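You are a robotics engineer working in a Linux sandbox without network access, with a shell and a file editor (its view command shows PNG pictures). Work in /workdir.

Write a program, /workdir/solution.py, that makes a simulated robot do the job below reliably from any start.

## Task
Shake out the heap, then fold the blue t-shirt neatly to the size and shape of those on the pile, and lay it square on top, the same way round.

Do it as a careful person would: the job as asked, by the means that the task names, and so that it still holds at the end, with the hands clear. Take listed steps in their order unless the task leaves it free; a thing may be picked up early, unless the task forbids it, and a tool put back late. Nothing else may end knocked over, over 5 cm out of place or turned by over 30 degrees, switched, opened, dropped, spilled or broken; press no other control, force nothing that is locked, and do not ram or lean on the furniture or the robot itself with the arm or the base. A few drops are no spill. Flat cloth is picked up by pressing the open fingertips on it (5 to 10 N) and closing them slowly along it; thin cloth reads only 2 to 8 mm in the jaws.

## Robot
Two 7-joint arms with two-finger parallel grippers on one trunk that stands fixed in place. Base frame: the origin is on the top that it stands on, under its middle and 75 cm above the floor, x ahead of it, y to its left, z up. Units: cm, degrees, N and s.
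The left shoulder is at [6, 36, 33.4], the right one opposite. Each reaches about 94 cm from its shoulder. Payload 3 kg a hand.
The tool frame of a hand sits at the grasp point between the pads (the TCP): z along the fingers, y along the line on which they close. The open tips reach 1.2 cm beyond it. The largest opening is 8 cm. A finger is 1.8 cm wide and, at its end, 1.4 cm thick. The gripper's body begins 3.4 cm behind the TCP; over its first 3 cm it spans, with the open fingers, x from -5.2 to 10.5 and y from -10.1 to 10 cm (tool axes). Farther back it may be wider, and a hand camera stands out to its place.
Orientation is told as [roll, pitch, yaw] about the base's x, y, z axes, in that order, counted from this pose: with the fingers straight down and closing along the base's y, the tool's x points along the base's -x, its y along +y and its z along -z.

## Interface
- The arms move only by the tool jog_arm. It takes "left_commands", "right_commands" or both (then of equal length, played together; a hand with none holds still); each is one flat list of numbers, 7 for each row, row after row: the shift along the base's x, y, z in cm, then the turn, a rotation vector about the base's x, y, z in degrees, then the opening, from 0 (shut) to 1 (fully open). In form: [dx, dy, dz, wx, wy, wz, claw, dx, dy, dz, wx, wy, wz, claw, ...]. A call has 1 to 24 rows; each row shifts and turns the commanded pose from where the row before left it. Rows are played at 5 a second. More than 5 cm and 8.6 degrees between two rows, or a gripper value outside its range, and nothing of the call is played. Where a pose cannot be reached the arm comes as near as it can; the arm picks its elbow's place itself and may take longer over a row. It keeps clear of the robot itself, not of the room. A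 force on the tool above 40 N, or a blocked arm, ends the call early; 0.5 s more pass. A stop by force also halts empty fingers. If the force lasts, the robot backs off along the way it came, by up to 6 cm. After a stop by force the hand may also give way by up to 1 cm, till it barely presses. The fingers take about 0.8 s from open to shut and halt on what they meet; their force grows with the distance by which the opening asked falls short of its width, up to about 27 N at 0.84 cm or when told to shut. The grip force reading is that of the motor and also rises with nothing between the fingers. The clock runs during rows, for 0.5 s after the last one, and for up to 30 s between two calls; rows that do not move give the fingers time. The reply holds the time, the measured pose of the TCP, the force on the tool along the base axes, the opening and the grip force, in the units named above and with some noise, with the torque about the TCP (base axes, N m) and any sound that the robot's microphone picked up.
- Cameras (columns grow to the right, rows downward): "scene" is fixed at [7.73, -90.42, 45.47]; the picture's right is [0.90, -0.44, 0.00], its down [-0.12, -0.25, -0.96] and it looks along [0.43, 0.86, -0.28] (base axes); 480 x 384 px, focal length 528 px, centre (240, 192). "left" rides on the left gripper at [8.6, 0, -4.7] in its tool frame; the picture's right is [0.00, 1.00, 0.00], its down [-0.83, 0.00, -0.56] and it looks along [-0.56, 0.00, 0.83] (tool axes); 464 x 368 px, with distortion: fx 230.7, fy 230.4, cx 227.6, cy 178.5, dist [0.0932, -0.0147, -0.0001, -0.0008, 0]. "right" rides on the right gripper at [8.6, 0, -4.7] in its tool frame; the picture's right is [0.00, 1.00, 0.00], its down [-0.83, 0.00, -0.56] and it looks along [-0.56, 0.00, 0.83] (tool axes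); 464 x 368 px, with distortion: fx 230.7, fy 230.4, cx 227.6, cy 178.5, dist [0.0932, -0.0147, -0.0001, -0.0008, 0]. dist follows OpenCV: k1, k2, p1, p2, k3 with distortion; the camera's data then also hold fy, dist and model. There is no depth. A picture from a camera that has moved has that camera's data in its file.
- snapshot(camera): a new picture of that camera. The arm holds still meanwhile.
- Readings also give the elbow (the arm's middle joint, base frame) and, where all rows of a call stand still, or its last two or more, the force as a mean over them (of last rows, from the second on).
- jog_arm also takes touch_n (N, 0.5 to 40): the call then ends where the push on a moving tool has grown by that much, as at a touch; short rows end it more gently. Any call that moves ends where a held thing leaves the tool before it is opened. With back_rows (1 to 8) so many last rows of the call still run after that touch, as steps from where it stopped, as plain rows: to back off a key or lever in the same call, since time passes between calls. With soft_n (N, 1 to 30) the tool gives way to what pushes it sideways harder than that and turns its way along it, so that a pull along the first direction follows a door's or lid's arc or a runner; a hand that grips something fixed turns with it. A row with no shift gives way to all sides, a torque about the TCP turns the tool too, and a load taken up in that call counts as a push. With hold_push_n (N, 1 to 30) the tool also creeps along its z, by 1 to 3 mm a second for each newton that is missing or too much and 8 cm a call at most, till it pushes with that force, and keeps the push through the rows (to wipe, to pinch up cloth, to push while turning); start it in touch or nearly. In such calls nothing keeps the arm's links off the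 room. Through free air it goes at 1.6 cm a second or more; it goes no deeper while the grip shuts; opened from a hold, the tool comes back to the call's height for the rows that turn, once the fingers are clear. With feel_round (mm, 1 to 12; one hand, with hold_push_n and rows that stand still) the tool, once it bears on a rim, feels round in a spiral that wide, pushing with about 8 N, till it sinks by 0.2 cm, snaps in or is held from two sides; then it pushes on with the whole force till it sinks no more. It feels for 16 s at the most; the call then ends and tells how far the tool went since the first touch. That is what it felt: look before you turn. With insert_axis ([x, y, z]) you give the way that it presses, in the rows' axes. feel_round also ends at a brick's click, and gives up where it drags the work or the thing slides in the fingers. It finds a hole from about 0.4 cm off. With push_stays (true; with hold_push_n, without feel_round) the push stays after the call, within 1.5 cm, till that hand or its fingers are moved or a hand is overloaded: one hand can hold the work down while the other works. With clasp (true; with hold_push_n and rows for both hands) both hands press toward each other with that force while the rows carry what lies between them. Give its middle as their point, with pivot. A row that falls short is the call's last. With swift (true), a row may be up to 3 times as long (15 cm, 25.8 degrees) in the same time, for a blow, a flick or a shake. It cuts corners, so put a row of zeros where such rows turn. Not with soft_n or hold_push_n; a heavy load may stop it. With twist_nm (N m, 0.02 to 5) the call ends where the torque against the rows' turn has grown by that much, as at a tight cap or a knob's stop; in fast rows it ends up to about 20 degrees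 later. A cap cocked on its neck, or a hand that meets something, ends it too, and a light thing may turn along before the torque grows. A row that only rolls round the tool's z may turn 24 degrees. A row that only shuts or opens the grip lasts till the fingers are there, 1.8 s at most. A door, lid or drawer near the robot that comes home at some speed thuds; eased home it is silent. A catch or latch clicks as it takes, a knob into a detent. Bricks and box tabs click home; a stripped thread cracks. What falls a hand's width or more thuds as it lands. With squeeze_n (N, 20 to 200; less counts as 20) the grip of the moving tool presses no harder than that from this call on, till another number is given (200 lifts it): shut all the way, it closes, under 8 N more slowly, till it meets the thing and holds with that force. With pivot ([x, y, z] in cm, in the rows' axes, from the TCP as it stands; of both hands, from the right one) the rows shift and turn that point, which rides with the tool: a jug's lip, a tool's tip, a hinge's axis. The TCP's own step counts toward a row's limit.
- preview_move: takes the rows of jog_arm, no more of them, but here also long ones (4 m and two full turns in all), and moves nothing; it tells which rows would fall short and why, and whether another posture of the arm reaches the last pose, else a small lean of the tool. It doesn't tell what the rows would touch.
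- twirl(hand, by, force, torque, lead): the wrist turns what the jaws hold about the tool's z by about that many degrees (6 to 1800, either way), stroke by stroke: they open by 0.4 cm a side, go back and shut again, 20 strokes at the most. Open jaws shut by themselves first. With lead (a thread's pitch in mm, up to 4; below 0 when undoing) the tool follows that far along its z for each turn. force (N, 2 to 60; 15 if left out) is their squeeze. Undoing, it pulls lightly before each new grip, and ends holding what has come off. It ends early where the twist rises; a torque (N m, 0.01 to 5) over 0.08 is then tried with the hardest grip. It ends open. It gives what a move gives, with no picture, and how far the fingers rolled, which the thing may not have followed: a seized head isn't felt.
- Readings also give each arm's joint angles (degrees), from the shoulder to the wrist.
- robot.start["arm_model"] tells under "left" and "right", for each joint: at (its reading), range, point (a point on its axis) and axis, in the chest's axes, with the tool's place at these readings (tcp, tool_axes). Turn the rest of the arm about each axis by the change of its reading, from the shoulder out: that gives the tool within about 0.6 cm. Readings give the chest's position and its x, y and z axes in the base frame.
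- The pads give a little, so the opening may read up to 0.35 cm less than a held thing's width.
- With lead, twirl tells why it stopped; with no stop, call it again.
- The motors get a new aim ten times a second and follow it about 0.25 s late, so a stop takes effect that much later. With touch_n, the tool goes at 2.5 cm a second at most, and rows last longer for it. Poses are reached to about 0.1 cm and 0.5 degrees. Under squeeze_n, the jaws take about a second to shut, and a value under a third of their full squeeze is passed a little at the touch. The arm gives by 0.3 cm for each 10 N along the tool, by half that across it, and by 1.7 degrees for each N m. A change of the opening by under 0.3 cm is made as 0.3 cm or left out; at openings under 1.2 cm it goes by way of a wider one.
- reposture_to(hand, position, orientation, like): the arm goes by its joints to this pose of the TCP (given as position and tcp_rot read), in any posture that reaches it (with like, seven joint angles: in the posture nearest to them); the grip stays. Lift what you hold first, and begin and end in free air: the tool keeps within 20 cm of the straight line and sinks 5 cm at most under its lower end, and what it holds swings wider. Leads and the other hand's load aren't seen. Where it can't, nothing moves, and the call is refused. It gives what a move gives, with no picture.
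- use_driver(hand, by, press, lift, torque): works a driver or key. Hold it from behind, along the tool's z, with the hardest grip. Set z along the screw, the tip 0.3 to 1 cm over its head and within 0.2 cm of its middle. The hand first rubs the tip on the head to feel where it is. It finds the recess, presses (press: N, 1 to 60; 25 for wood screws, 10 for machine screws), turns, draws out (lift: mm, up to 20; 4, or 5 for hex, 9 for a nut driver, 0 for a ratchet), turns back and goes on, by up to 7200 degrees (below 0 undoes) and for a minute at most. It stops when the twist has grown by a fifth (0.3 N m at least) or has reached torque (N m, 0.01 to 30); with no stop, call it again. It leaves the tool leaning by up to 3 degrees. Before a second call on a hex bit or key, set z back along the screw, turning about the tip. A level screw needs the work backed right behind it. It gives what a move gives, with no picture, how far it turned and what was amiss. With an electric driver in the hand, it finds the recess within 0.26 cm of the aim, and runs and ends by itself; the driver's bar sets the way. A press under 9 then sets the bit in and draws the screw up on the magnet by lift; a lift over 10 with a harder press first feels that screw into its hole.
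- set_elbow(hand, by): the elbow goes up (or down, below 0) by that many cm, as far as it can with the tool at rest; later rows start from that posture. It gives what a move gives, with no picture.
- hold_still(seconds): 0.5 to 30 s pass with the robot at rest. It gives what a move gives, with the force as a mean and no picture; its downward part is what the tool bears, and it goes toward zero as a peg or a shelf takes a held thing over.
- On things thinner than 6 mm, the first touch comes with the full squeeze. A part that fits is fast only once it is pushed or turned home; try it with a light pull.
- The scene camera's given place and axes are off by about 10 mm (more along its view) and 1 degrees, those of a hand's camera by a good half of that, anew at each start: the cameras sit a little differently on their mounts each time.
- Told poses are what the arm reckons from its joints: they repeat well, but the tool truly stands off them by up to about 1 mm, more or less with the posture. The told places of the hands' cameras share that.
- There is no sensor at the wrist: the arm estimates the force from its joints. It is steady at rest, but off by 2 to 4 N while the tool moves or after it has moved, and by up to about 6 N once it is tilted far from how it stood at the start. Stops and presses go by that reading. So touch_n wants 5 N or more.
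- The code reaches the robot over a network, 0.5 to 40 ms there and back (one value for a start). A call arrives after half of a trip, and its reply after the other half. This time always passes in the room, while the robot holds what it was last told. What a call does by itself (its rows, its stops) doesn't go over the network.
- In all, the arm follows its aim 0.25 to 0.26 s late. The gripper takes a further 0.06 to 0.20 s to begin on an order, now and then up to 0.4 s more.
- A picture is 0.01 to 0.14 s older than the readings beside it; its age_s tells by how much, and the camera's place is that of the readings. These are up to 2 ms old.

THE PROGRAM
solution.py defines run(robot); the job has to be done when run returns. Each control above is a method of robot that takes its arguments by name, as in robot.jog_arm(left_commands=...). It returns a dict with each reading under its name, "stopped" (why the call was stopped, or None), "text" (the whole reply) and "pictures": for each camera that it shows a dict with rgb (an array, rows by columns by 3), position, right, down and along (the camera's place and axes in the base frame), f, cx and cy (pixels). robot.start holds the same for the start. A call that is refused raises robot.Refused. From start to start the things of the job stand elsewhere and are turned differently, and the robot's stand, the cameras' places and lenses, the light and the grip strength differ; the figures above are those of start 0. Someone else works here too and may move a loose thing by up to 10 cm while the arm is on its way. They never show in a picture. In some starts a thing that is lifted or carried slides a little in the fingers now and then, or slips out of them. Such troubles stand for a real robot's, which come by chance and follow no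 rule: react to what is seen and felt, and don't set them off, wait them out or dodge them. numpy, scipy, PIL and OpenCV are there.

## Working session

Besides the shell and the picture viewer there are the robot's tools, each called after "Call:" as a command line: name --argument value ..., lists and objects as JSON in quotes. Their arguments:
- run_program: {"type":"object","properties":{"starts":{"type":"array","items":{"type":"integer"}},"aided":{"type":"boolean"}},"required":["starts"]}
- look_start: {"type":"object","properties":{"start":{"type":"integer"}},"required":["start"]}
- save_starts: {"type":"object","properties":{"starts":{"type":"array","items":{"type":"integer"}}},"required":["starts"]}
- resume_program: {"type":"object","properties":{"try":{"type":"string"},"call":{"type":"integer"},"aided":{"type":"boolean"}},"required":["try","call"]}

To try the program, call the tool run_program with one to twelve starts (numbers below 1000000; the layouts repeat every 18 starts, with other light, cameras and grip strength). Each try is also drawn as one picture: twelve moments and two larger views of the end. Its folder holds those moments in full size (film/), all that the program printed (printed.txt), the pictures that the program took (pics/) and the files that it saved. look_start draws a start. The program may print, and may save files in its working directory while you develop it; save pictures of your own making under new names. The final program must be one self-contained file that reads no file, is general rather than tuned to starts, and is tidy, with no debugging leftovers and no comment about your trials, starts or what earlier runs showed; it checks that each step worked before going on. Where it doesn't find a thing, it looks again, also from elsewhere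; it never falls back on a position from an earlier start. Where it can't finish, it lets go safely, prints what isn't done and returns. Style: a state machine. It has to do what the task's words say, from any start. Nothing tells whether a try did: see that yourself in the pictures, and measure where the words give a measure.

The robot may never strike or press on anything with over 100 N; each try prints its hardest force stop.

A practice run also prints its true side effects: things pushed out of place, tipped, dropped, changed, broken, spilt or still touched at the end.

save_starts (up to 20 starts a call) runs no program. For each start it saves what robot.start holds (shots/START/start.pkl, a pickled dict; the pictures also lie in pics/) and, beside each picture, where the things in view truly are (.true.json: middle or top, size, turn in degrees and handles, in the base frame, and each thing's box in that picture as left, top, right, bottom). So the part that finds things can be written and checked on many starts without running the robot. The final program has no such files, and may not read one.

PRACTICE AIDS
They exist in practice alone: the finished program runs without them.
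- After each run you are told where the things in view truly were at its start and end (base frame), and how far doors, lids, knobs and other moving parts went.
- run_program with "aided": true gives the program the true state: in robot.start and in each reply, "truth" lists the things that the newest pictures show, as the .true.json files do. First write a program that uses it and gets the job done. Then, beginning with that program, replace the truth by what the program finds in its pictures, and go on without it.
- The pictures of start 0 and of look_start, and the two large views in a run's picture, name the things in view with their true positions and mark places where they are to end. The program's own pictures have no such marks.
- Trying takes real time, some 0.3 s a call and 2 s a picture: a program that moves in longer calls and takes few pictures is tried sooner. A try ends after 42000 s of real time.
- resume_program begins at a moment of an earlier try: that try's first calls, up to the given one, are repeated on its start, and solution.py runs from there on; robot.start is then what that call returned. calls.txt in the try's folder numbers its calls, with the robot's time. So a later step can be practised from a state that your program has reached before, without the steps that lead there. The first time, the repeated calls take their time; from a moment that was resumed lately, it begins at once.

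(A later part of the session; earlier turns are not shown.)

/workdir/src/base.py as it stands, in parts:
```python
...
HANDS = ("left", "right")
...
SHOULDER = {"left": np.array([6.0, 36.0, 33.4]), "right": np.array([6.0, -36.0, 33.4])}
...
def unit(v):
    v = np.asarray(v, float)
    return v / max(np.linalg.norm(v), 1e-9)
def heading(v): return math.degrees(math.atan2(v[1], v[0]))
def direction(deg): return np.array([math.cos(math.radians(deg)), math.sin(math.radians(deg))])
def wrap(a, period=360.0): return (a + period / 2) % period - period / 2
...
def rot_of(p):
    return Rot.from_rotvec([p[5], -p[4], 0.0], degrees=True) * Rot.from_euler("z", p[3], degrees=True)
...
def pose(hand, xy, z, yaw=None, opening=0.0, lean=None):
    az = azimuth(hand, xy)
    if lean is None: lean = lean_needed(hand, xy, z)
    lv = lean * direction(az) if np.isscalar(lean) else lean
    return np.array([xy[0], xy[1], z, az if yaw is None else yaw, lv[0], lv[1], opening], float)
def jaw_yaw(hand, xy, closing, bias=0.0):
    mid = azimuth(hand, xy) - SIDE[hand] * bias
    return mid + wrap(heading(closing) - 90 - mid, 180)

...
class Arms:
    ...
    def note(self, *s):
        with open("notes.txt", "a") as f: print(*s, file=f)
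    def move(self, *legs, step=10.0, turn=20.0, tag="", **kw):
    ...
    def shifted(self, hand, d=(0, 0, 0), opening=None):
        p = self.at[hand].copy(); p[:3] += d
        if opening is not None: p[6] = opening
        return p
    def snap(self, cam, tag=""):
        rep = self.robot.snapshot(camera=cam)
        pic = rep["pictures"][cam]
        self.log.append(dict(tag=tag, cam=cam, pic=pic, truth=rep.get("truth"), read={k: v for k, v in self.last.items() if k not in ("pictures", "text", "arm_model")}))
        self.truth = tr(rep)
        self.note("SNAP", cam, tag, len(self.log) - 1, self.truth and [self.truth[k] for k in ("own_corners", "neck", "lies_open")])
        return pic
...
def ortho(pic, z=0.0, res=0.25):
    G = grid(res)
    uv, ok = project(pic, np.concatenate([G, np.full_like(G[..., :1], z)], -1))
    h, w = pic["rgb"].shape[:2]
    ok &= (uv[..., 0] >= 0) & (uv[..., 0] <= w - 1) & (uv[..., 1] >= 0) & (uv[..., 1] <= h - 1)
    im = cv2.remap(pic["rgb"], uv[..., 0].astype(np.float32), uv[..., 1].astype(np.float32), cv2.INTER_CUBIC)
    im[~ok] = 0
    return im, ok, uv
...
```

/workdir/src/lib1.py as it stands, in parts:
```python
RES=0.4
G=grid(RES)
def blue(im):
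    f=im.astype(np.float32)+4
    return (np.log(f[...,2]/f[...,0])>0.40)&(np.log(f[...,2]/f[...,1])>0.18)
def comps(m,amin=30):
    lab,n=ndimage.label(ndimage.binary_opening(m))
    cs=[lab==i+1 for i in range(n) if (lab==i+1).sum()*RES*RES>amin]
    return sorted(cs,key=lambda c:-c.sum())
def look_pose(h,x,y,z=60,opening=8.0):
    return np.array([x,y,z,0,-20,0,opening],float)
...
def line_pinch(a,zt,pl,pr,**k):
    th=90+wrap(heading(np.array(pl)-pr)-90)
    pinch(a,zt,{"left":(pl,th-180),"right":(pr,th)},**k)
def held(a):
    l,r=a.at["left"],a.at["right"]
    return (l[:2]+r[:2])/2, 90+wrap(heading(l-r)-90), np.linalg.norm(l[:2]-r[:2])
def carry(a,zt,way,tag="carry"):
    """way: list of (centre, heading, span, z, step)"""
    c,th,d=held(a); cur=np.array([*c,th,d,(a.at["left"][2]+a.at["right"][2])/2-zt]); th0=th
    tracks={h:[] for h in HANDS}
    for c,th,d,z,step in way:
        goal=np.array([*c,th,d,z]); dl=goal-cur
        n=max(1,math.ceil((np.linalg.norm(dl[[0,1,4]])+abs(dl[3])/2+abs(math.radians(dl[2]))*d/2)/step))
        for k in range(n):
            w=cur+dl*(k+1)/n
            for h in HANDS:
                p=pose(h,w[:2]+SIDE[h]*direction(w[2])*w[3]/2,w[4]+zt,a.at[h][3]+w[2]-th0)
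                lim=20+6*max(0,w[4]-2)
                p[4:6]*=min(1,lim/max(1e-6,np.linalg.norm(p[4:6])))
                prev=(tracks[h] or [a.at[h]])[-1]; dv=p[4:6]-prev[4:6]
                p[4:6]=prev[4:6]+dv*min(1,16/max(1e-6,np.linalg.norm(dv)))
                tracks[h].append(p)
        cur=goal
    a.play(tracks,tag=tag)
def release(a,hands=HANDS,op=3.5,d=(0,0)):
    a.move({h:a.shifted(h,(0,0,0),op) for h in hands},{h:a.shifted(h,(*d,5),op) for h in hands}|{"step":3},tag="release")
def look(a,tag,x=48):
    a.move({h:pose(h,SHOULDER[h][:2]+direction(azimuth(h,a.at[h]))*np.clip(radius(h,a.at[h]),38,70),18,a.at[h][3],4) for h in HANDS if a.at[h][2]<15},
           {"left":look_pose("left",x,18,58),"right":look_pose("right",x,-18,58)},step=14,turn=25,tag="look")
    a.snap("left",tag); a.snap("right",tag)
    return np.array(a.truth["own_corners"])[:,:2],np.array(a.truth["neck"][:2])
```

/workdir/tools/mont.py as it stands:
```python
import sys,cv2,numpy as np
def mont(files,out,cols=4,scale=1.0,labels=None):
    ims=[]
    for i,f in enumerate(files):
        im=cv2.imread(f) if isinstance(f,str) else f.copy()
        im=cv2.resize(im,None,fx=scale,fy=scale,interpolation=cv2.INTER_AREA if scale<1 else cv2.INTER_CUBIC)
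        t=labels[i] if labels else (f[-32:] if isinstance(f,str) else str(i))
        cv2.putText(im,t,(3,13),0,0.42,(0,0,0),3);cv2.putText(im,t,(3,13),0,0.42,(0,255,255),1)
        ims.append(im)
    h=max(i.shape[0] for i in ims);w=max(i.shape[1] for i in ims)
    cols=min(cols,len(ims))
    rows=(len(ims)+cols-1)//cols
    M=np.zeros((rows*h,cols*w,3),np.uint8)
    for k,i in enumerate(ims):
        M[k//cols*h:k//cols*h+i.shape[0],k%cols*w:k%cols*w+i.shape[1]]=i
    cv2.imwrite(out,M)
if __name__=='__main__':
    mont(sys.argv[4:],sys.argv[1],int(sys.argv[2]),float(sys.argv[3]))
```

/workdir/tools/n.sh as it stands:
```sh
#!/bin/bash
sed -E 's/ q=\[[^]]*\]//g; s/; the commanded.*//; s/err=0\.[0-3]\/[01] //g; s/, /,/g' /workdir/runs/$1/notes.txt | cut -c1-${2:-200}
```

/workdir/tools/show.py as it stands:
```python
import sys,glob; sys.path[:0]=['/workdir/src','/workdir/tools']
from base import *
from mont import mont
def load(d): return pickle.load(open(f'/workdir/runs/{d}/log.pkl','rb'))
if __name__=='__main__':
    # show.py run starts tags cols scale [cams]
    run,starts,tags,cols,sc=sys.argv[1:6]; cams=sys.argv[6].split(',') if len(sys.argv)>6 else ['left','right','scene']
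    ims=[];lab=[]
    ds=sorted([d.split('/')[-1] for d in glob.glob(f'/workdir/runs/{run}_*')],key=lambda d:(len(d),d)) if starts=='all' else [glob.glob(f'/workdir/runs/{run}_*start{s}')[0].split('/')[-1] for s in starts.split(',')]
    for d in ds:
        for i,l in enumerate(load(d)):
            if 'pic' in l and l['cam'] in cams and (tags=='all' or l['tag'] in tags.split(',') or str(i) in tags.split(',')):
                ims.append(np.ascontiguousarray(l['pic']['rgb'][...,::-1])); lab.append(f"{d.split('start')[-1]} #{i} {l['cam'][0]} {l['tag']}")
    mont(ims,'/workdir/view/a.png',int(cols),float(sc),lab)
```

View /workdir/view/a.png

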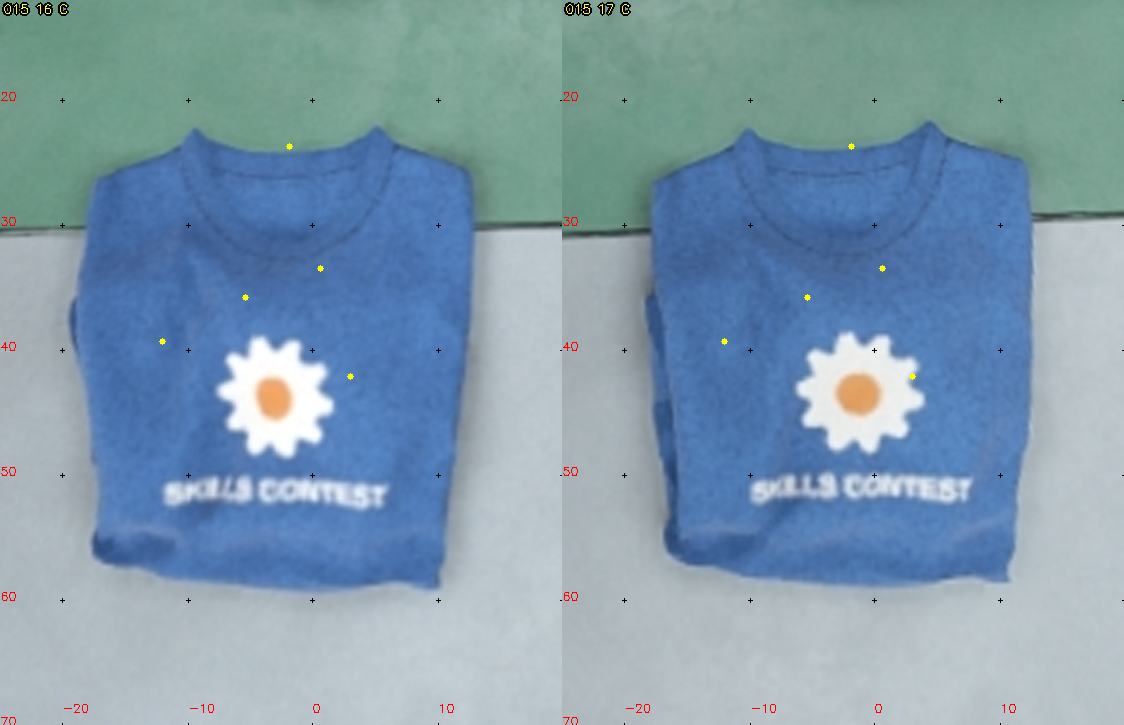

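```bash
cd /workdir && cat > src/e12.py <<'EOF'
def turn(v,deg): return v[0]*direction(deg)+v[1]*direction(deg+90)
def span_of(hand,p):
    f=rot_of(p).apply([0,0,-1.0]); d=p[:3]-20.7*f-SHOULDER[hand]; al=d@f
    return math.hypot(al,np.linalg.norm(d-al*f)-8.8)
def prints(im):
    f=im.astype(np.float32)+4; b=blue(im)
    holes=ndimage.binary_fill_holes(b)&~b
    out=[]
    for c in comps(holes&(np.log(f[...,0]/f[...,2])>0.4),3):
        g=G[c].mean(0); P=G[holes]-g; r=np.linalg.norm(P,axis=1); P=P[(r>6.5)&(r<13)]
        if len(P)<20: continue
        n=np.linalg.svd(P-P.mean(0),full_matrices=False)[2][1]; out.append(np.array([*g,heading(n*np.sign(n@P.mean(0)))]))
    return out
C2=240.
def push_for(p,q):
    dth=wrap(q[2]-p[2]); w=math.radians(dth)
    v=turn(q[:2]-p[:2],-p[2]-dth/2)/np.sinc(w/2/np.pi)
    side=90*round(heading(v)/90); vn,vt=turn(v,-side)
    if vn<1 or abs(vt)>0.4*vn: return
    h=14.3 if side%180 else 18.6
    s=-(C2*w+h*vt)/vn
    if abs(s)>{0:3,180:8}.get(abs(side),10): return
    n=math.ceil(vn/3.5); path=[]
    for f in [-3/vn]+list(np.linspace(0,1,n+1)):
        c=p[:2]+turn(v*f,p[2]+dth*f/2)*np.sinc(w*f/2/np.pi) if f>=0 else p[:2]-3*direction(p[2]+side)
        th=p[2]+dth*max(f,0)+side
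        path.append((c+turn([-h-1.2,s],th),th))
    for hand in HANDS:
        y0=jaw_yaw(hand,path[0][0],direction(path[0][1]+90),45)
        P=[np.array([*xy,1.75,y0+th-path[0][1],*(22*direction(th)),8.0]) for xy,th in path]
        if all(26<span_of(hand,x)<69.5 for x in (P[0],P[len(P)//2],P[-1])): return hand,P,vn+2*abs(s)+60*abs(vt)/vn+25
def plan(p,q):
    r=push_for(p,q)
    if r: return r,q
    best=None; rng=np.random.default_rng(0)
    for k in range(3000):
        th=rng.normal(0,6); side=rng.choice([0,90,180,-90])
        m=np.array([*(q[:2]-direction(q[2]+side+th/2+rng.normal(0,8))*rng.uniform(3,45)),q[2]+th])
        r1=push_for(p,m); r2=r1 and push_for(m,q)
        if r2 and (best is None or r1[2]+r2[2]<best[0]): best=(r1[2]+r2[2],r1,m)
    return best[1:]
def ptruth(a):
    for l in a.log[::-1][:3]:
        o=[t for t in (l['truth'] or []) if t['name'].startswith('folded')]
        if o: return a.note("PILE",[(t['centre'],t['yaw'],t['tilt']) for t in o])
def see(a,q,z,off):
    a.move({"left":look_pose("left",min(q[0]-5,62),q[1],45),"right":look_pose("right",40,-40,45)},step=14,turn=25,tag="look")
    im,ok,_=ortho(a.snap("left","pile"),z,RES)
    g=min(prints(im),key=lambda g:np.linalg.norm(g[:2]-q[:2]))
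    p=np.array([*(g[:2]-turn(off[:2],g[2]-off[2])),g[2]-off[2]]); a.note("SEEN",p.round(1),g.round(1)); return p,g
def slide(a,p,q,z,off):
    for k in range(4):
        if np.linalg.norm(p[:2]-q[:2])<1.8 and abs(p[2]-q[2])<4: break
        (h,P,c),m=plan(p,q); a.note("plan",h,m.round(1),c)
        up=lambda x:x+[0,0,12,0,0,0,0]
        a.move({h:up(P[0])},{h:P[0],"step":4},{h:P[1],"step":1.5},*[{h:x} for x in P[2:]],tag="push"); ptruth(a)
        back=P[-1].copy(); back[:2]-=2*unit(back[4:6])
        a.move({h:back},{h:up(back)},tag="back")
        p,_=see(a,m,z,off)
    return p
def go(a,robot):
    zt=0.0; off=np.array([3.7,0,0])
    if robot.start["time_s"]>100:
        line_pinch(a,zt,np.array([56,8.]),np.array([55,-14.5]),thick=1,opening=4.5)
        m,th,d=held(a)
        carry(a,zt,[(m,th,d,2.2,1),(m+(-8,0),th,d,2.2,2)],"in"); release(a,op=4.5); look(a,"in",40)
    home,_=see(a,np.array([69,47,0]),4,off)
    p=slide(a,home,np.array([71.5,-3.5,-2]),4,off)
    line_pinch(a,zt,np.array([48,8.]),np.array([47,-14.5]),thick=1,opening=4.5)
    m,th,d=held(a); e=p[:2]+direction(p[2])*16.3
    carry(a,zt,[(m+(1,0),th,d,9,3),(m+(10,0),th,d,10,3),(e-(8,0),90+p[2],d,8,3.5),(e,90+p[2],d,6.5,2)],"draw"); a.snap("scene","drawn"); ptruth(a)
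    release(a,op=4.5)
    _,g=see(a,p,6.5,off); off=np.array([*turn(g[:2]-p[:2],-p[2]),g[2]-p[2]])
    slide(a,p,home,6.5,off)
EOF
cat src/base.py src/lib1.py src/lib2.py src/e12.py > solution.py && time python3 tools/mock.py 10 && grep -v "^look\|^SNAP" /tmp/mock/notes.txt | cut -c1-100 | head -30
```

```text
exception
SEEN [ 69.5  47.6 -13. ] [ 73.1  46.8 -13. ]
plan left [71.5 -3.5 -2. ] 92.44588266848913
push n=24S dt=5.3 t=6.6 real=0 l[68,22,2,-94,-2,-22] err=0.0/0 F=[0,0,0] o=8.00/0 q=[37,23,-1,92,0,6
push n=3 dt=1.1 t=7.7 real=0 l[69,12,2,-92,-1,-22] err=0.0/0 F=[0,0,0] o=8.00/0 q=[37,23,-1,92,0,65,
back n=3S dt=1.1 t=8.8 real=0 l[69,14,14,-92,-1,-22] err=0.0/0 F=[0,0,0] o=8.00/0 q=[37,23,-1,92,0,6
Traceback (most recent call last):
  File "/workdir/solution.py", line 184, in run
    try: go(a,robot)
         ~~^^^^^^^^^
  File "/workdir/solution.py", line 350, in go
    p=slide(a,home,np.array([71.5,-3.5,-2]),4,off)
  File "/workdir/solution.py", line 341, in slide
    p,_=see(a,m,z,off)
        ~~~^^^^^^^^^^^
  File "/workdir/solution.py", line 331, in see
    g=min(prints(im),key=lambda g:np.linalg.norm(g[:2]-q[:2]))
ValueError: min() iterable argument is empty

real	0m0.584s
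user	0m0.600s
sys	0m0.093s
```

Call:
resume_program --try "015_start10" --call 78 --aided true

```text
start 10: the program ran to its end; ended at 215 s after 29 calls; force stops 0; side effects: shirts was pushed out of place; picture: runs/022_start10/film.png
truly, at the start (base frame, cm): blue t-shirt middle [46.4, -23.6, 5.3], its own corners (two of the hem, then the upper outer ends) [[54.8, -27.4, 0.1], [52.2, -25.6, 0.1], [55.1, -18.6, 2.5], [54.0, -19.3, 0.0]], the middle of its top edge [43.4, -22.7, 8.7], 10% lying open
truly, at the end (base frame, cm): blue t-shirt middle [85.0, 16.0, 3.8], its own corners (two of the hem, then the upper outer ends) [[69.9, 18.3, 0.1], [86.3, 22.3, 0.5], [80.5, 18.6, 3.7], [84.1, 22.0, 3.4]], the middle of its top edge [77.0, 28.3, 0.1], 23% lying open; folded blue t-shirt middle [95.6, -1.2, -4.0], turned 45.0 degrees; folded blue t-shirt middle [98.0, -2.7, 2.9], turned 46.0 degrees
exception
```

```bash
cd /workdir; tools/n.sh 022_start10 170 | grep -v "^look\|^back\|SNAP right"; python3 tools/show.py "022" all all 3 1.3 left
```

```text
pinch down n=8S dt=2.1 t=151.9 real=9 l[56,8,2,-92,0,0] F=[0,1,2] o=4.51/0 r[55,-15,2,87,0,0] F=[1,0,1] o=4.51/0
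pinch shut n=4 dt=6.2 t=158.1 real=109 l[56,8,2,-92,0,0] err=0.6/0 F=[-2,1,8] o=0.63/12 r[55,-15,2,87,0,0] F=[0,0,8] o=0.40/37
height [1.75,2.06]
in n=5 dt=1.5 t=159.6 real=31 l[48,8,2,-92,0,0] F=[1,0,2] o=0.61/10 r[47,-15,2,87,0,0] F=[3,1,6] o=0.40/37
release n=3 dt=2.9 t=162.5 real=54 l[48,8,7,-92,0,0] F=[0,0,0] o=4.51/0 r[47,-15,7,87,0,0] err=0.4/0 F=[1,2,-1] o=4.56/0
SNAP left in 5 [[[31.3,-12.0,0.1],[34.0,2.9,0.3],[27.7,-5.5,1.9],[25.4,0.4,1.5]],[16.0,-2.0,0.1],0.3]
SNAP left pile 8 [[[31.3,-12.0,0.1],[34.0,2.9,0.3],[27.7,-5.5,1.9],[25.4,0.4,1.5]],[16.0,-2.0,0.1],0.3]
SEEN [ 69.3  47.2 -12.5] [ 72.9  46.4 -12.5]
plan left [71.5 -3.5 -2. ] 92.02137548969962
push n=24S dt=6.2 t=172.7 real=26 l[68,19,2,-93,-1,-22] F=[0,0,0] o=8.00/0
push n=2 dt=1.1 t=173.8 real=13 l[69,12,2,-92,-1,-22] F=[0,2,0] o=8.00/0
PILE [([67.5,-3.0,0.8],88.0,0),([68.1,-3.7,2.9],91.0,0)]
SNAP left pile 13 [[[31.3,-12.0,0.1],[34.0,2.9,0.3],[27.7,-5.5,1.9],[25.4,0.4,1.5]],[16.0,-2.0,0.1],0.3]
SEEN [68.  -4.3  1.5] [71.7 -4.2  1.5]
plan left [71.5 -3.5 -2. ] 42.7406988167754
push n=15S dt=4.1 t=182.0 real=23 l[52,-3,2,-182,22,-1] F=[-4,-2,6] o=8.00/0
PILE [([71.9,-3.2,2.9],88.0,0),([71.4,-2.2,0.8],86.0,0)]
SNAP left pile 17 [[[36.0,-10.5,0.1],[38.8,4.6,0.3],[32.4,-3.9,1.9],[30.1,2.1,1.5]],[20.6,-0.4,0.1],0.3]
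SEEN [71.7 -3.8 -1.4] [75.4 -3.9 -1.4]
pinch down n=7S dt=3.3 t=190.2 real=11 l[48,8,2,-93,0,0] F=[-1,1,3] o=4.49/0 r[47,-14,2,87,0,0] F=[0,1,0] o=4.45/0
pinch shut n=4 dt=6.2 t=196.4 real=147 l[48,8,2,-93,0,0] F=[-1,0,8] o=0.34/29 r[47,-15,2,87,0,0] err=0.7/0 F=[-1,0,8] o=0.27/12
height [2.02,1.6]
draw n=19S dt=4.5 t=200.9 real=89 l[88,7,7,-92,43,-16] err=0.4/1 F=[-4,3,16] o=0.34/28 r[88,-16,6,88,27,7] err=0.4/0 F=[2,0,-3] o=0.25/11
SNAP scene drawn 21 [[[66.5,-11.4,0.3],[73.3,4.1,0.5],[72.6,-3.4,4.2],[72.4,2.2,3.9]],[64.1,0.3,0.1],0.22]
PILE [([95.5,-6.1,2.9],79.0,0),([92.0,-5.2,-4.2],78.0,0)]
release n=3 dt=3.3 t=204.2 real=61 l[88,7,11,-92,44,-15] err=0.8/1 F=[0,0,2] o=4.45/0 r[88,-16,11,88,27,7] F=[1,1,-2] o=4.51/0
SNAP left pile 24 [[[66.4,-11.4,0.1],[73.4,4.1,0.6],[72.4,-3.4,4.1],[72.1,2.2,3.8]],[64.2,0.2,0.1],0.23]
SEEN [81.  -2.6 16.3] [84.5 -1.6 16.3]
plan right [69.5 27.3 -2.3] 64.81461277363755
push n=19S dt=5.3 t=212.2 real=32 r[70,12,2,87,1,22] F=[2,1,0] o=8.00/0
PILE [([95.6,-1.2,-4.0],45.0,0),([98.0,-2.7,2.9],46.0,0)]
SNAP left pile 28 [[[69.9,18.3,0.1],[86.3,22.3,0.5],[80.5,18.6,3.7],[84.1,22.0,3.4]],[77.0,28.3,0.1],0.23]
Traceback (most recent call last):
  File "solution.py",line 184,in run
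    try: go(a,robot)
         ~~^^^^^^^^^
  File "solution.py",line 356,in go
    slide(a,p,home,6.5,off)
    ~~~~~^^^^^^^^^^^^^^^^^^
  File "solution.py",line 341,in slide
    p,_=see(a,m,z,off)
        ~~~^^^^^^^^^^^
  File "solution.py",line 331,in see
    g=min(prints(im),key=lambda g:np.linalg.norm(g[:2]-q[:2]))
ValueError: min() iterable argument is empty
```

View /workdir/view/a.png

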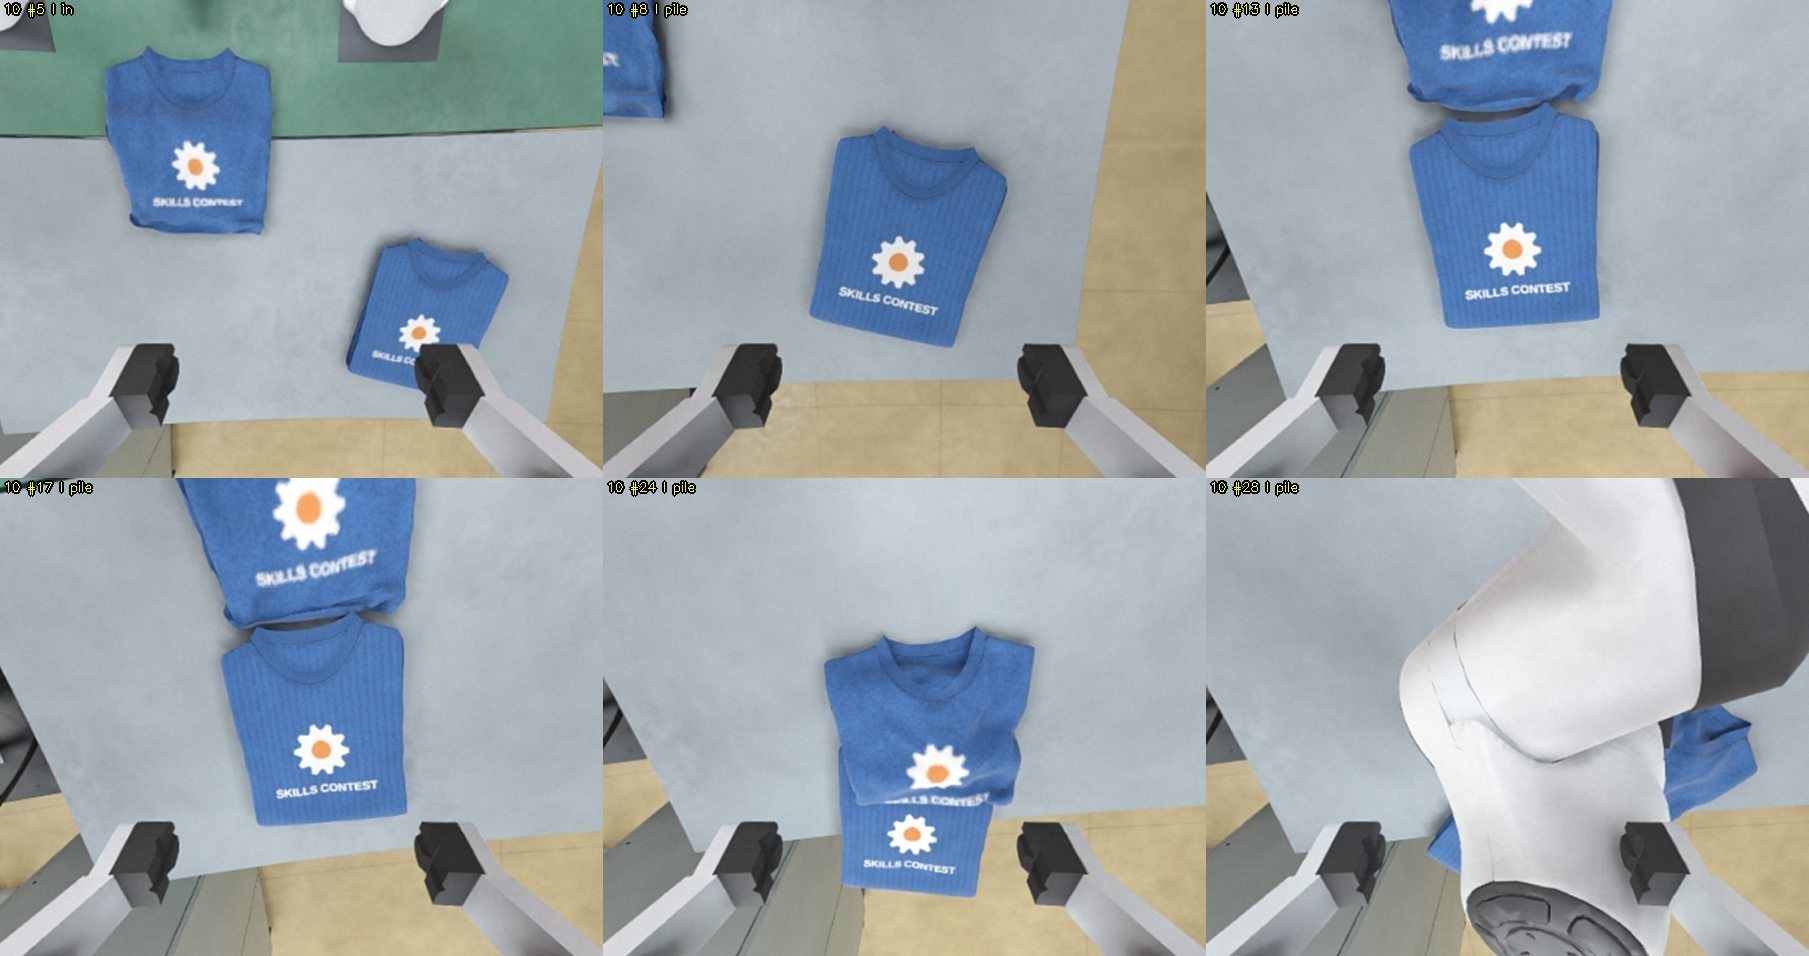

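```bash
cd /workdir && sed -n '88,94p' runs/022_start10/calls.txt | tr '\n' ';'; cat > src/e13.py <<'EOF'
def go(a,robot):
    zt=0.0; off=np.array([3.7,0,0]); home=np.array([69.3,47.2,-12.5]); p=np.array([68,-4,1.2])
    line_pinch(a,zt,np.array([48.3,8.]),np.array([47,-14.5]),thick=1,opening=4,high=10)
    m,th,d=held(a); e=p[:2]+direction(p[2])*16.3; d+=0.5
    for w in ([(m+(1,0),th,d,11,3),(m+(10,0),th,d,12,3)],[(e-(12,0),90+p[2],d,10,3.5)],[(e-(3,0),90+p[2],d,9,3.5),(e,90+p[2],d,7,2)]):
        carry(a,4,[(*x[:3],x[3]-4,x[4]) for x in w],"draw"); a.snap("scene","draw"); ptruth(a)
    release(a,op=4.5)
    _,g=see(a,p,6.5,off); off=np.array([*turn(g[:2]-p[:2],-p[2]),g[2]-p[2]])
    a.move({"left":np.array([60,30,20,-80,0,0,8.]),"right":np.array([60,-40,20,80,0,0,8.])}); a.snap("left","side"); a.snap("right","side"); ptruth(a)
EOF
cat src/base.py src/lib1.py src/lib2.py src/e12.py src/e13.py > solution.py && python3 tools/mock.py 10; grep "^draw" /tmp/mock/notes.txt | cut -c1-100 | head -30
```

```text
88 172.7 s jog_arm;89 173.8 s jog_arm;90 175.7 s jog_arm;91 177.9 s jog_arm;92 177.9 s snapshot;93 182.0 s jog_arm;94 183.3 s jog_arm;exception
draw n=8 dt=2.1 t=5.3 real=0 l[58,8,12,-93,0,0] err=0.0/0 F=[0,0,0] o=0.50/0 q=[37,23,-1,92,0,65,36]
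draw n=5 dt=1.5 t=6.8 real=0 l[72,8,10,-89,0,0] err=0.0/0 F=[0,0,0] o=0.50/0 q=[37,23,-1,92,0,65,36]
draw n=5S dt=1.5 t=8.3 real=0 l[84,8,7,-89,21,-7] err=0.0/0 F=[0,0,0] o=0.50/0 q=[37,23,-1,92,0,65,3
```

Call:
resume_program --try "022_start10" --call 92 --aided true

```text
start 10: the program ran to its end; ended at 187 s after 2 calls; force stops 1, the hardest at 53 N; side effects: shirts was pushed out of place; shirt is still touched; picture: runs/023_start10/film.png
truly, at the start (base frame, cm): blue t-shirt middle [46.4, -23.6, 5.3], its own corners (two of the hem, then the upper outer ends) [[54.8, -27.4, 0.1], [52.2, -25.6, 0.1], [55.1, -18.6, 2.5], [54.0, -19.3, 0.0]], the middle of its top edge [43.4, -22.7, 8.7], 10% lying open
truly, at the end (base frame, cm): blue t-shirt middle [34.1, -3.0, 1.6], its own corners (two of the hem, then the upper outer ends) [[31.3, -12.1, 0.1], [34.1, 2.9, 0.3], [27.8, -5.6, 1.9], [25.4, 0.4, 1.6]], the middle of its top edge [16.0, -2.0, 0.1], 30% lying open; folded blue t-shirt middle [68.2, -3.6, 2.9], turned 91.0 degrees; folded blue t-shirt middle [67.5, -3.0, 0.8], turned 88.0 degrees
exception
```

```bash
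cd /workdir; tools/n.sh 023_start10 170 | grep -v "^look\|^back\|SNAP right"; python3 tools/show.py "023" all all 3 1.3
```

```text
pinch down n=7S dt=3.1 t=181.0 real=9 l[48,8,5,-94,0,0] err=2.5/0 F=[0,1,4] o=3.99/0 r[47,-14,5,87,0,0] err=2.6/0 F=[0,1,-1] o=4.05/0 STOP stopped in row 7 (left hand): t
pinch shut n=4 dt=5.8 t=186.8 real=80 l[48,8,2,-93,0,0] err=2.6/0 F=[-2,1,7] o=0.17/37 r[47,-14,2,87,0,0] err=3.0/0 F=[0,0,9] o=0.00/25
height [2.11,1.8]
Traceback (most recent call last):
  File "solution.py",line 184,in run
    try: go(a,robot)
         ~~^^^^^^^^^
  File "solution.py",line 359,in go
    line_pinch(a,zt,np.array([48.3,8.]),np.array([47,-14.5]),thick=1,opening=4,high=10)
    ~~~~~~~~~~^^^^^^^^^^^^^^^^^^^^^^^^^^^^^^^^^^^^^^^^^^^^^^^^^^^^^^^^^^^^^^^^^^^^^^^^^
  File "solution.py",line 210,in line_pinch
    pinch(a,zt,{"left":(pl,th-180),"right":(pr,th)},**k)
    ~~~~~^^^^^^^^^^^^^^^^^^^^^^^^^^^^^^^^^^^^^^^^^^^^^^^
  File "solution.py",line 282,in pinch
    if min(a.last[h+"_opening"] for h in grips)<0.1: raise Exception("empty")
                                                     ^^^^^^^^^^^^^^^^^^^^^^^^
Exception: empty
Traceback (most recent call last):
  File "/workdir/tools/show.py", line 14, in <module>
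    mont(ims,'/workdir/view/a.png',int(cols),float(sc),lab)
    ~~~~^^^^^^^^^^^^^^^^^^^^^^^^^^^^^^^^^^^^^^^^^^^^^^^^^^^
  File "/workdir/tools/mont.py", line 10, in mont
    h=max(i.shape[0] for i in ims);w=max(i.shape[1] for i in ims)
ValueError: max() iterable argument is empty
```

View /workdir/view/a.png

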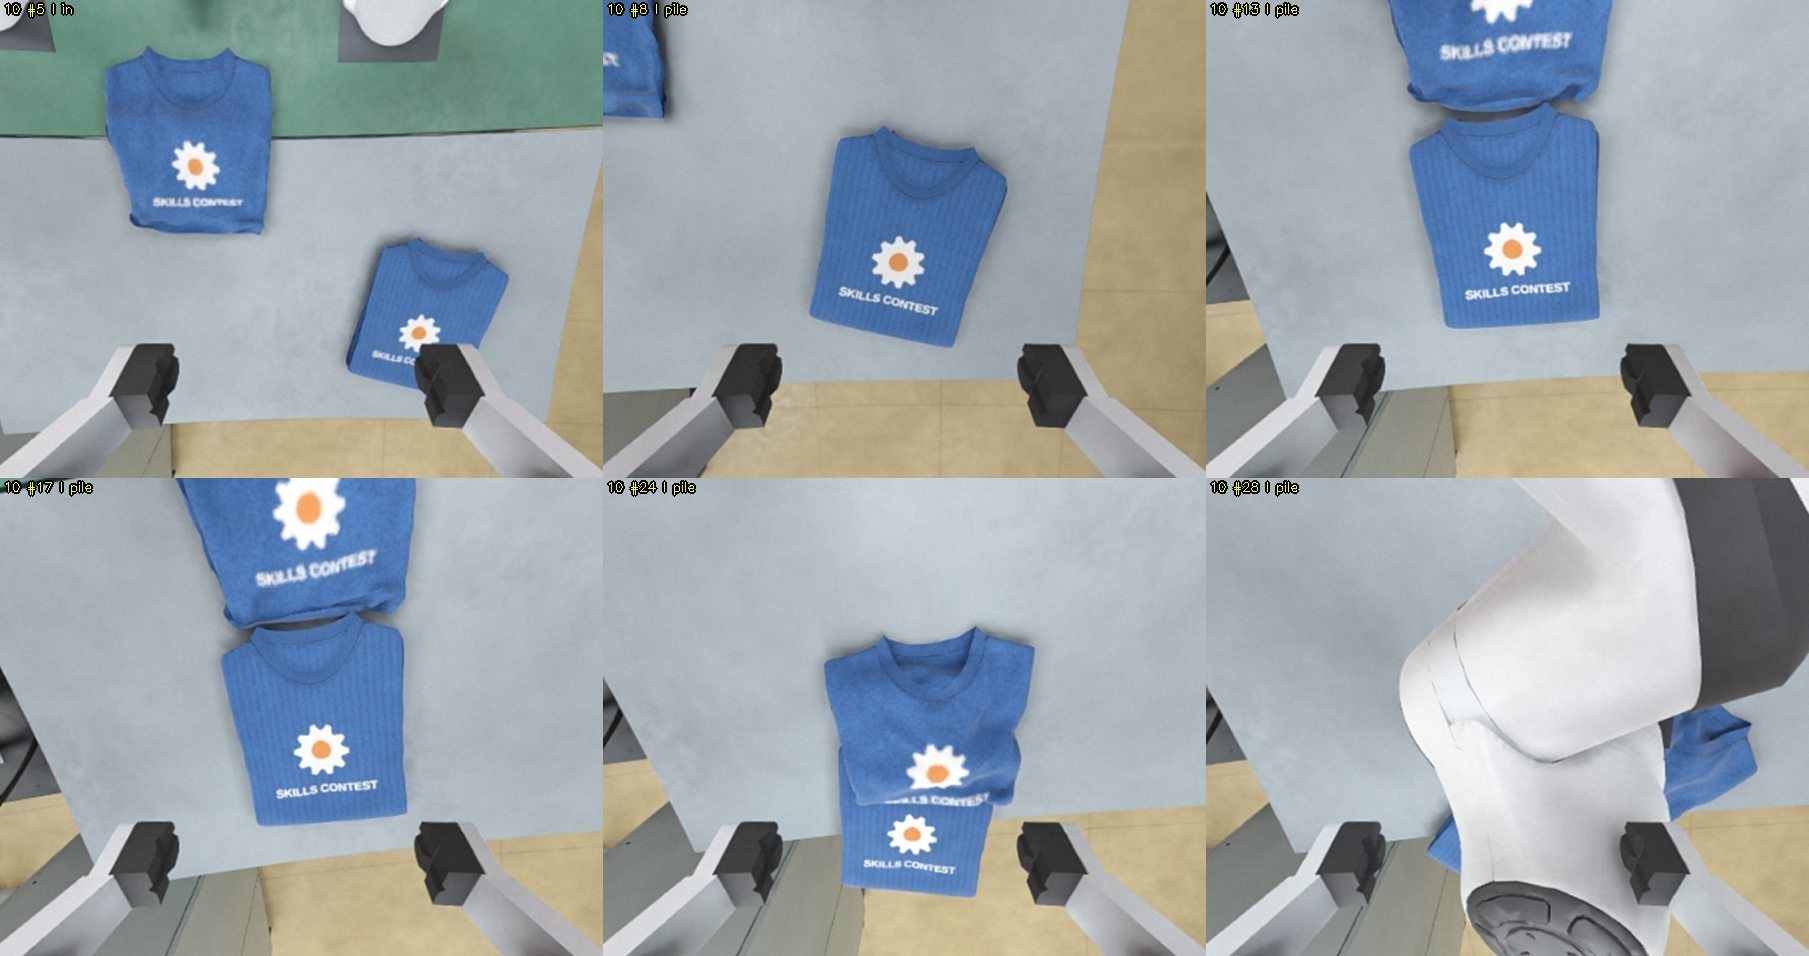

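```bash
cd /workdir && python3 - <<'EOF'
s=open('src/e13.py').read()
s=s.replace('''    line_pinch(a,zt,np.array([48.3,8.]),np.array([47,-14.5]),thick=1,opening=4,high=10)
''','''    a.move({"left":pose("left",p[:2],10,0,8)},{"left":pose("left",p[:2],5.5,0,8),"step":3},tag="on")
    a.move({"left":a.shifted("left"),"rows":3},{"left":a.shifted("left",(4.5,0,0)),"step":1},hold_push_n=7,tag="drag")
    a.move({"left":a.shifted("left",(0,0,5))}); ptruth(a)
    p,_=see(a,p,4,off)
    line_pinch(a,zt,np.array([48.3,7.5]),np.array([47,-14.]),thick=1,opening=5,high=10)
''').replace("*16.3","*15.8")
open('src/e13.py','w').write(s)
s=open('src/lib1.py').read().replace("lim=20+6*max(0,w[4]-2)","lim=22+4*max(0,w[4]-2)"); open('src/lib1.py','w').write(s)
EOF
cat src/base.py src/lib1.py src/lib2.py src/e12.py src/e13.py > solution.py; python3 -c "import ast;ast.parse(open('solution.py').read())"; rm view/a.png
```

```text
(no output)
```

Call:
resume_program --try "022_start10" --call 92 --aided true

```text
start 10: the program ran to its end; ended at 204 s after 19 calls; force stops 0; side effects: shirts was pushed out of place; picture: runs/024_start10/film.png
truly, at the start (base frame, cm): blue t-shirt middle [46.4, -23.6, 5.3], its own corners (two of the hem, then the upper outer ends) [[54.8, -27.4, 0.1], [52.2, -25.6, 0.1], [55.1, -18.6, 2.5], [54.0, -19.3, 0.0]], the middle of its top edge [43.4, -22.7, 8.7], 10% lying open
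truly, at the end (base frame, cm): blue t-shirt middle [73.0, -4.2, 5.3], its own corners (two of the hem, then the upper outer ends) [[58.8, -15.4, 4.4], [61.0, 2.8, 4.3], [66.8, -6.4, 6.0], [64.9, -1.5, 5.8]], the middle of its top edge [55.2, -5.0, 4.0], 30% lying open; folded blue t-shirt middle [70.8, -3.7, 2.9], turned 92.0 degrees; folded blue t-shirt middle [70.1, -3.1, 0.8], turned 89.0 degrees
```

```bash
cd /workdir; tools/n.sh 024_start10 170 | grep -v "^look\|^back\|SNAP right"; python3 tools/show.py "024" all all 3 1.3
```

```text
on n=6S dt=2.4 t=180.3 real=2 l[68,-4,6,0,0,0] F=[-2,1,2] o=8.00/0
drag n=8 dt=2.1 t=182.4 real=15 l[72,-4,5,0,0,0] err=0.8/0 F=[-3,1,6] o=8.00/0
 n=1S dt=0.9 t=183.3 real=2 l[73,-4,10,0,0,0] F=[0,0,1] o=8.00/0
PILE [([70.8,-3.7,2.9],92.0,0),([70.1,-3.1,0.8],89.0,0)]
SNAP left pile 4 [[[31.3,-12.0,0.1],[34.0,2.9,0.3],[27.7,-5.5,1.9],[25.4,0.4,1.5]],[16.0,-2.0,0.1],0.3]
SEEN [70.6 -4.2  2. ] [74.3 -4.1  2. ]
pinch down n=7S dt=3.2 t=188.4 real=9 l[48,8,2,-94,0,0] F=[1,0,0] o=5.00/0 r[47,-14,2,87,0,0] F=[0,1,2] o=5.06/0
pinch shut n=4 dt=2.9 t=191.3 real=58 l[48,7,2,-93,0,0] err=0.6/0 F=[-1,0,8] o=0.57/37 r[47,-14,2,87,0,1] F=[0,1,6] o=0.38/37
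height [1.7,2.1]
draw n=8 dt=2.1 t=193.4 real=35 l[58,8,12,-94,0,0] F=[-1,0,1] o=0.57/37 r[57,-14,12,87,0,0] err=0.4/0 F=[0,2,-1] o=0.38/37
SNAP scene draw 8 [[[43.7,-12.0,0.1],[47.0,2.9,0.3],[40.5,-5.4,1.7],[38.1,0.6,1.5]],[28.0,-1.5,0.1],0.27]
PILE [([70.8,-3.7,2.9],92.0,0),([70.1,-3.1,0.8],89.0,0)]
draw n=6 dt=2.0 t=195.4 real=32 l[74,7,10,-88,0,0] F=[0,0,0] o=0.57/37 r[75,-15,10,92,0,0] F=[1,0,-1] o=0.38/36
SNAP scene draw 10 [[[53.3,-12.5,0.1],[50.6,2.4,1.3],[54.4,-6.6,5.8],[52.4,-1.4,5.9]],[45.5,-4.5,0.1],0.27]
PILE [([70.8,-3.7,2.9],92.0,0),([70.1,-3.1,0.8],89.0,0)]
draw n=5S dt=1.6 t=197.0 real=31 l[86,7,7,-88,25,-9] F=[-1,0,2] o=0.53/37 r[87,-15,7,92,25,7] F=[1,0,-1] o=0.38/37
SNAP scene draw 12 [[[58.8,-15.4,4.4],[61.0,2.8,4.3],[66.9,-6.4,6.0],[65.0,-1.5,5.8]],[55.2,-5.0,4.0],0.29]
PILE [([70.1,-3.1,0.8],89.0,0),([70.8,-3.7,2.9],92.0,0)]
release n=3 dt=1.6 t=198.6 real=25 l[86,7,12,-88,25,-9] F=[-1,0,0] o=4.54/0 r[87,-15,12,92,25,7] F=[1,0,-2] o=4.51/0
SNAP left pile 15 [[[58.8,-15.4,4.4],[61.0,2.8,4.3],[66.8,-6.4,6.0],[64.9,-1.5,5.8]],[55.2,-5.0,4.0],0.3]
SEEN [72.9 -4.2  5. ] [76.6 -3.9  5. ]
 n=5S dt=3.0 t=204.2 real=2 l[60,30,20,-80,0,0] F=[0,0,1] o=8.00/0 r[60,-40,20,81,0,0] F=[-1,1,-1] o=7.96/0
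SNAP left side 17 [[[58.8,-15.4,4.4],[61.0,2.8,4.3],[66.8,-6.4,6.0],[64.9,-1.5,5.8]],[55.2,-5.0,4.0],0.3]
PILE [([70.8,-3.7,2.9],92.0,0),([70.1,-3.1,0.8],89.0,0)]
```

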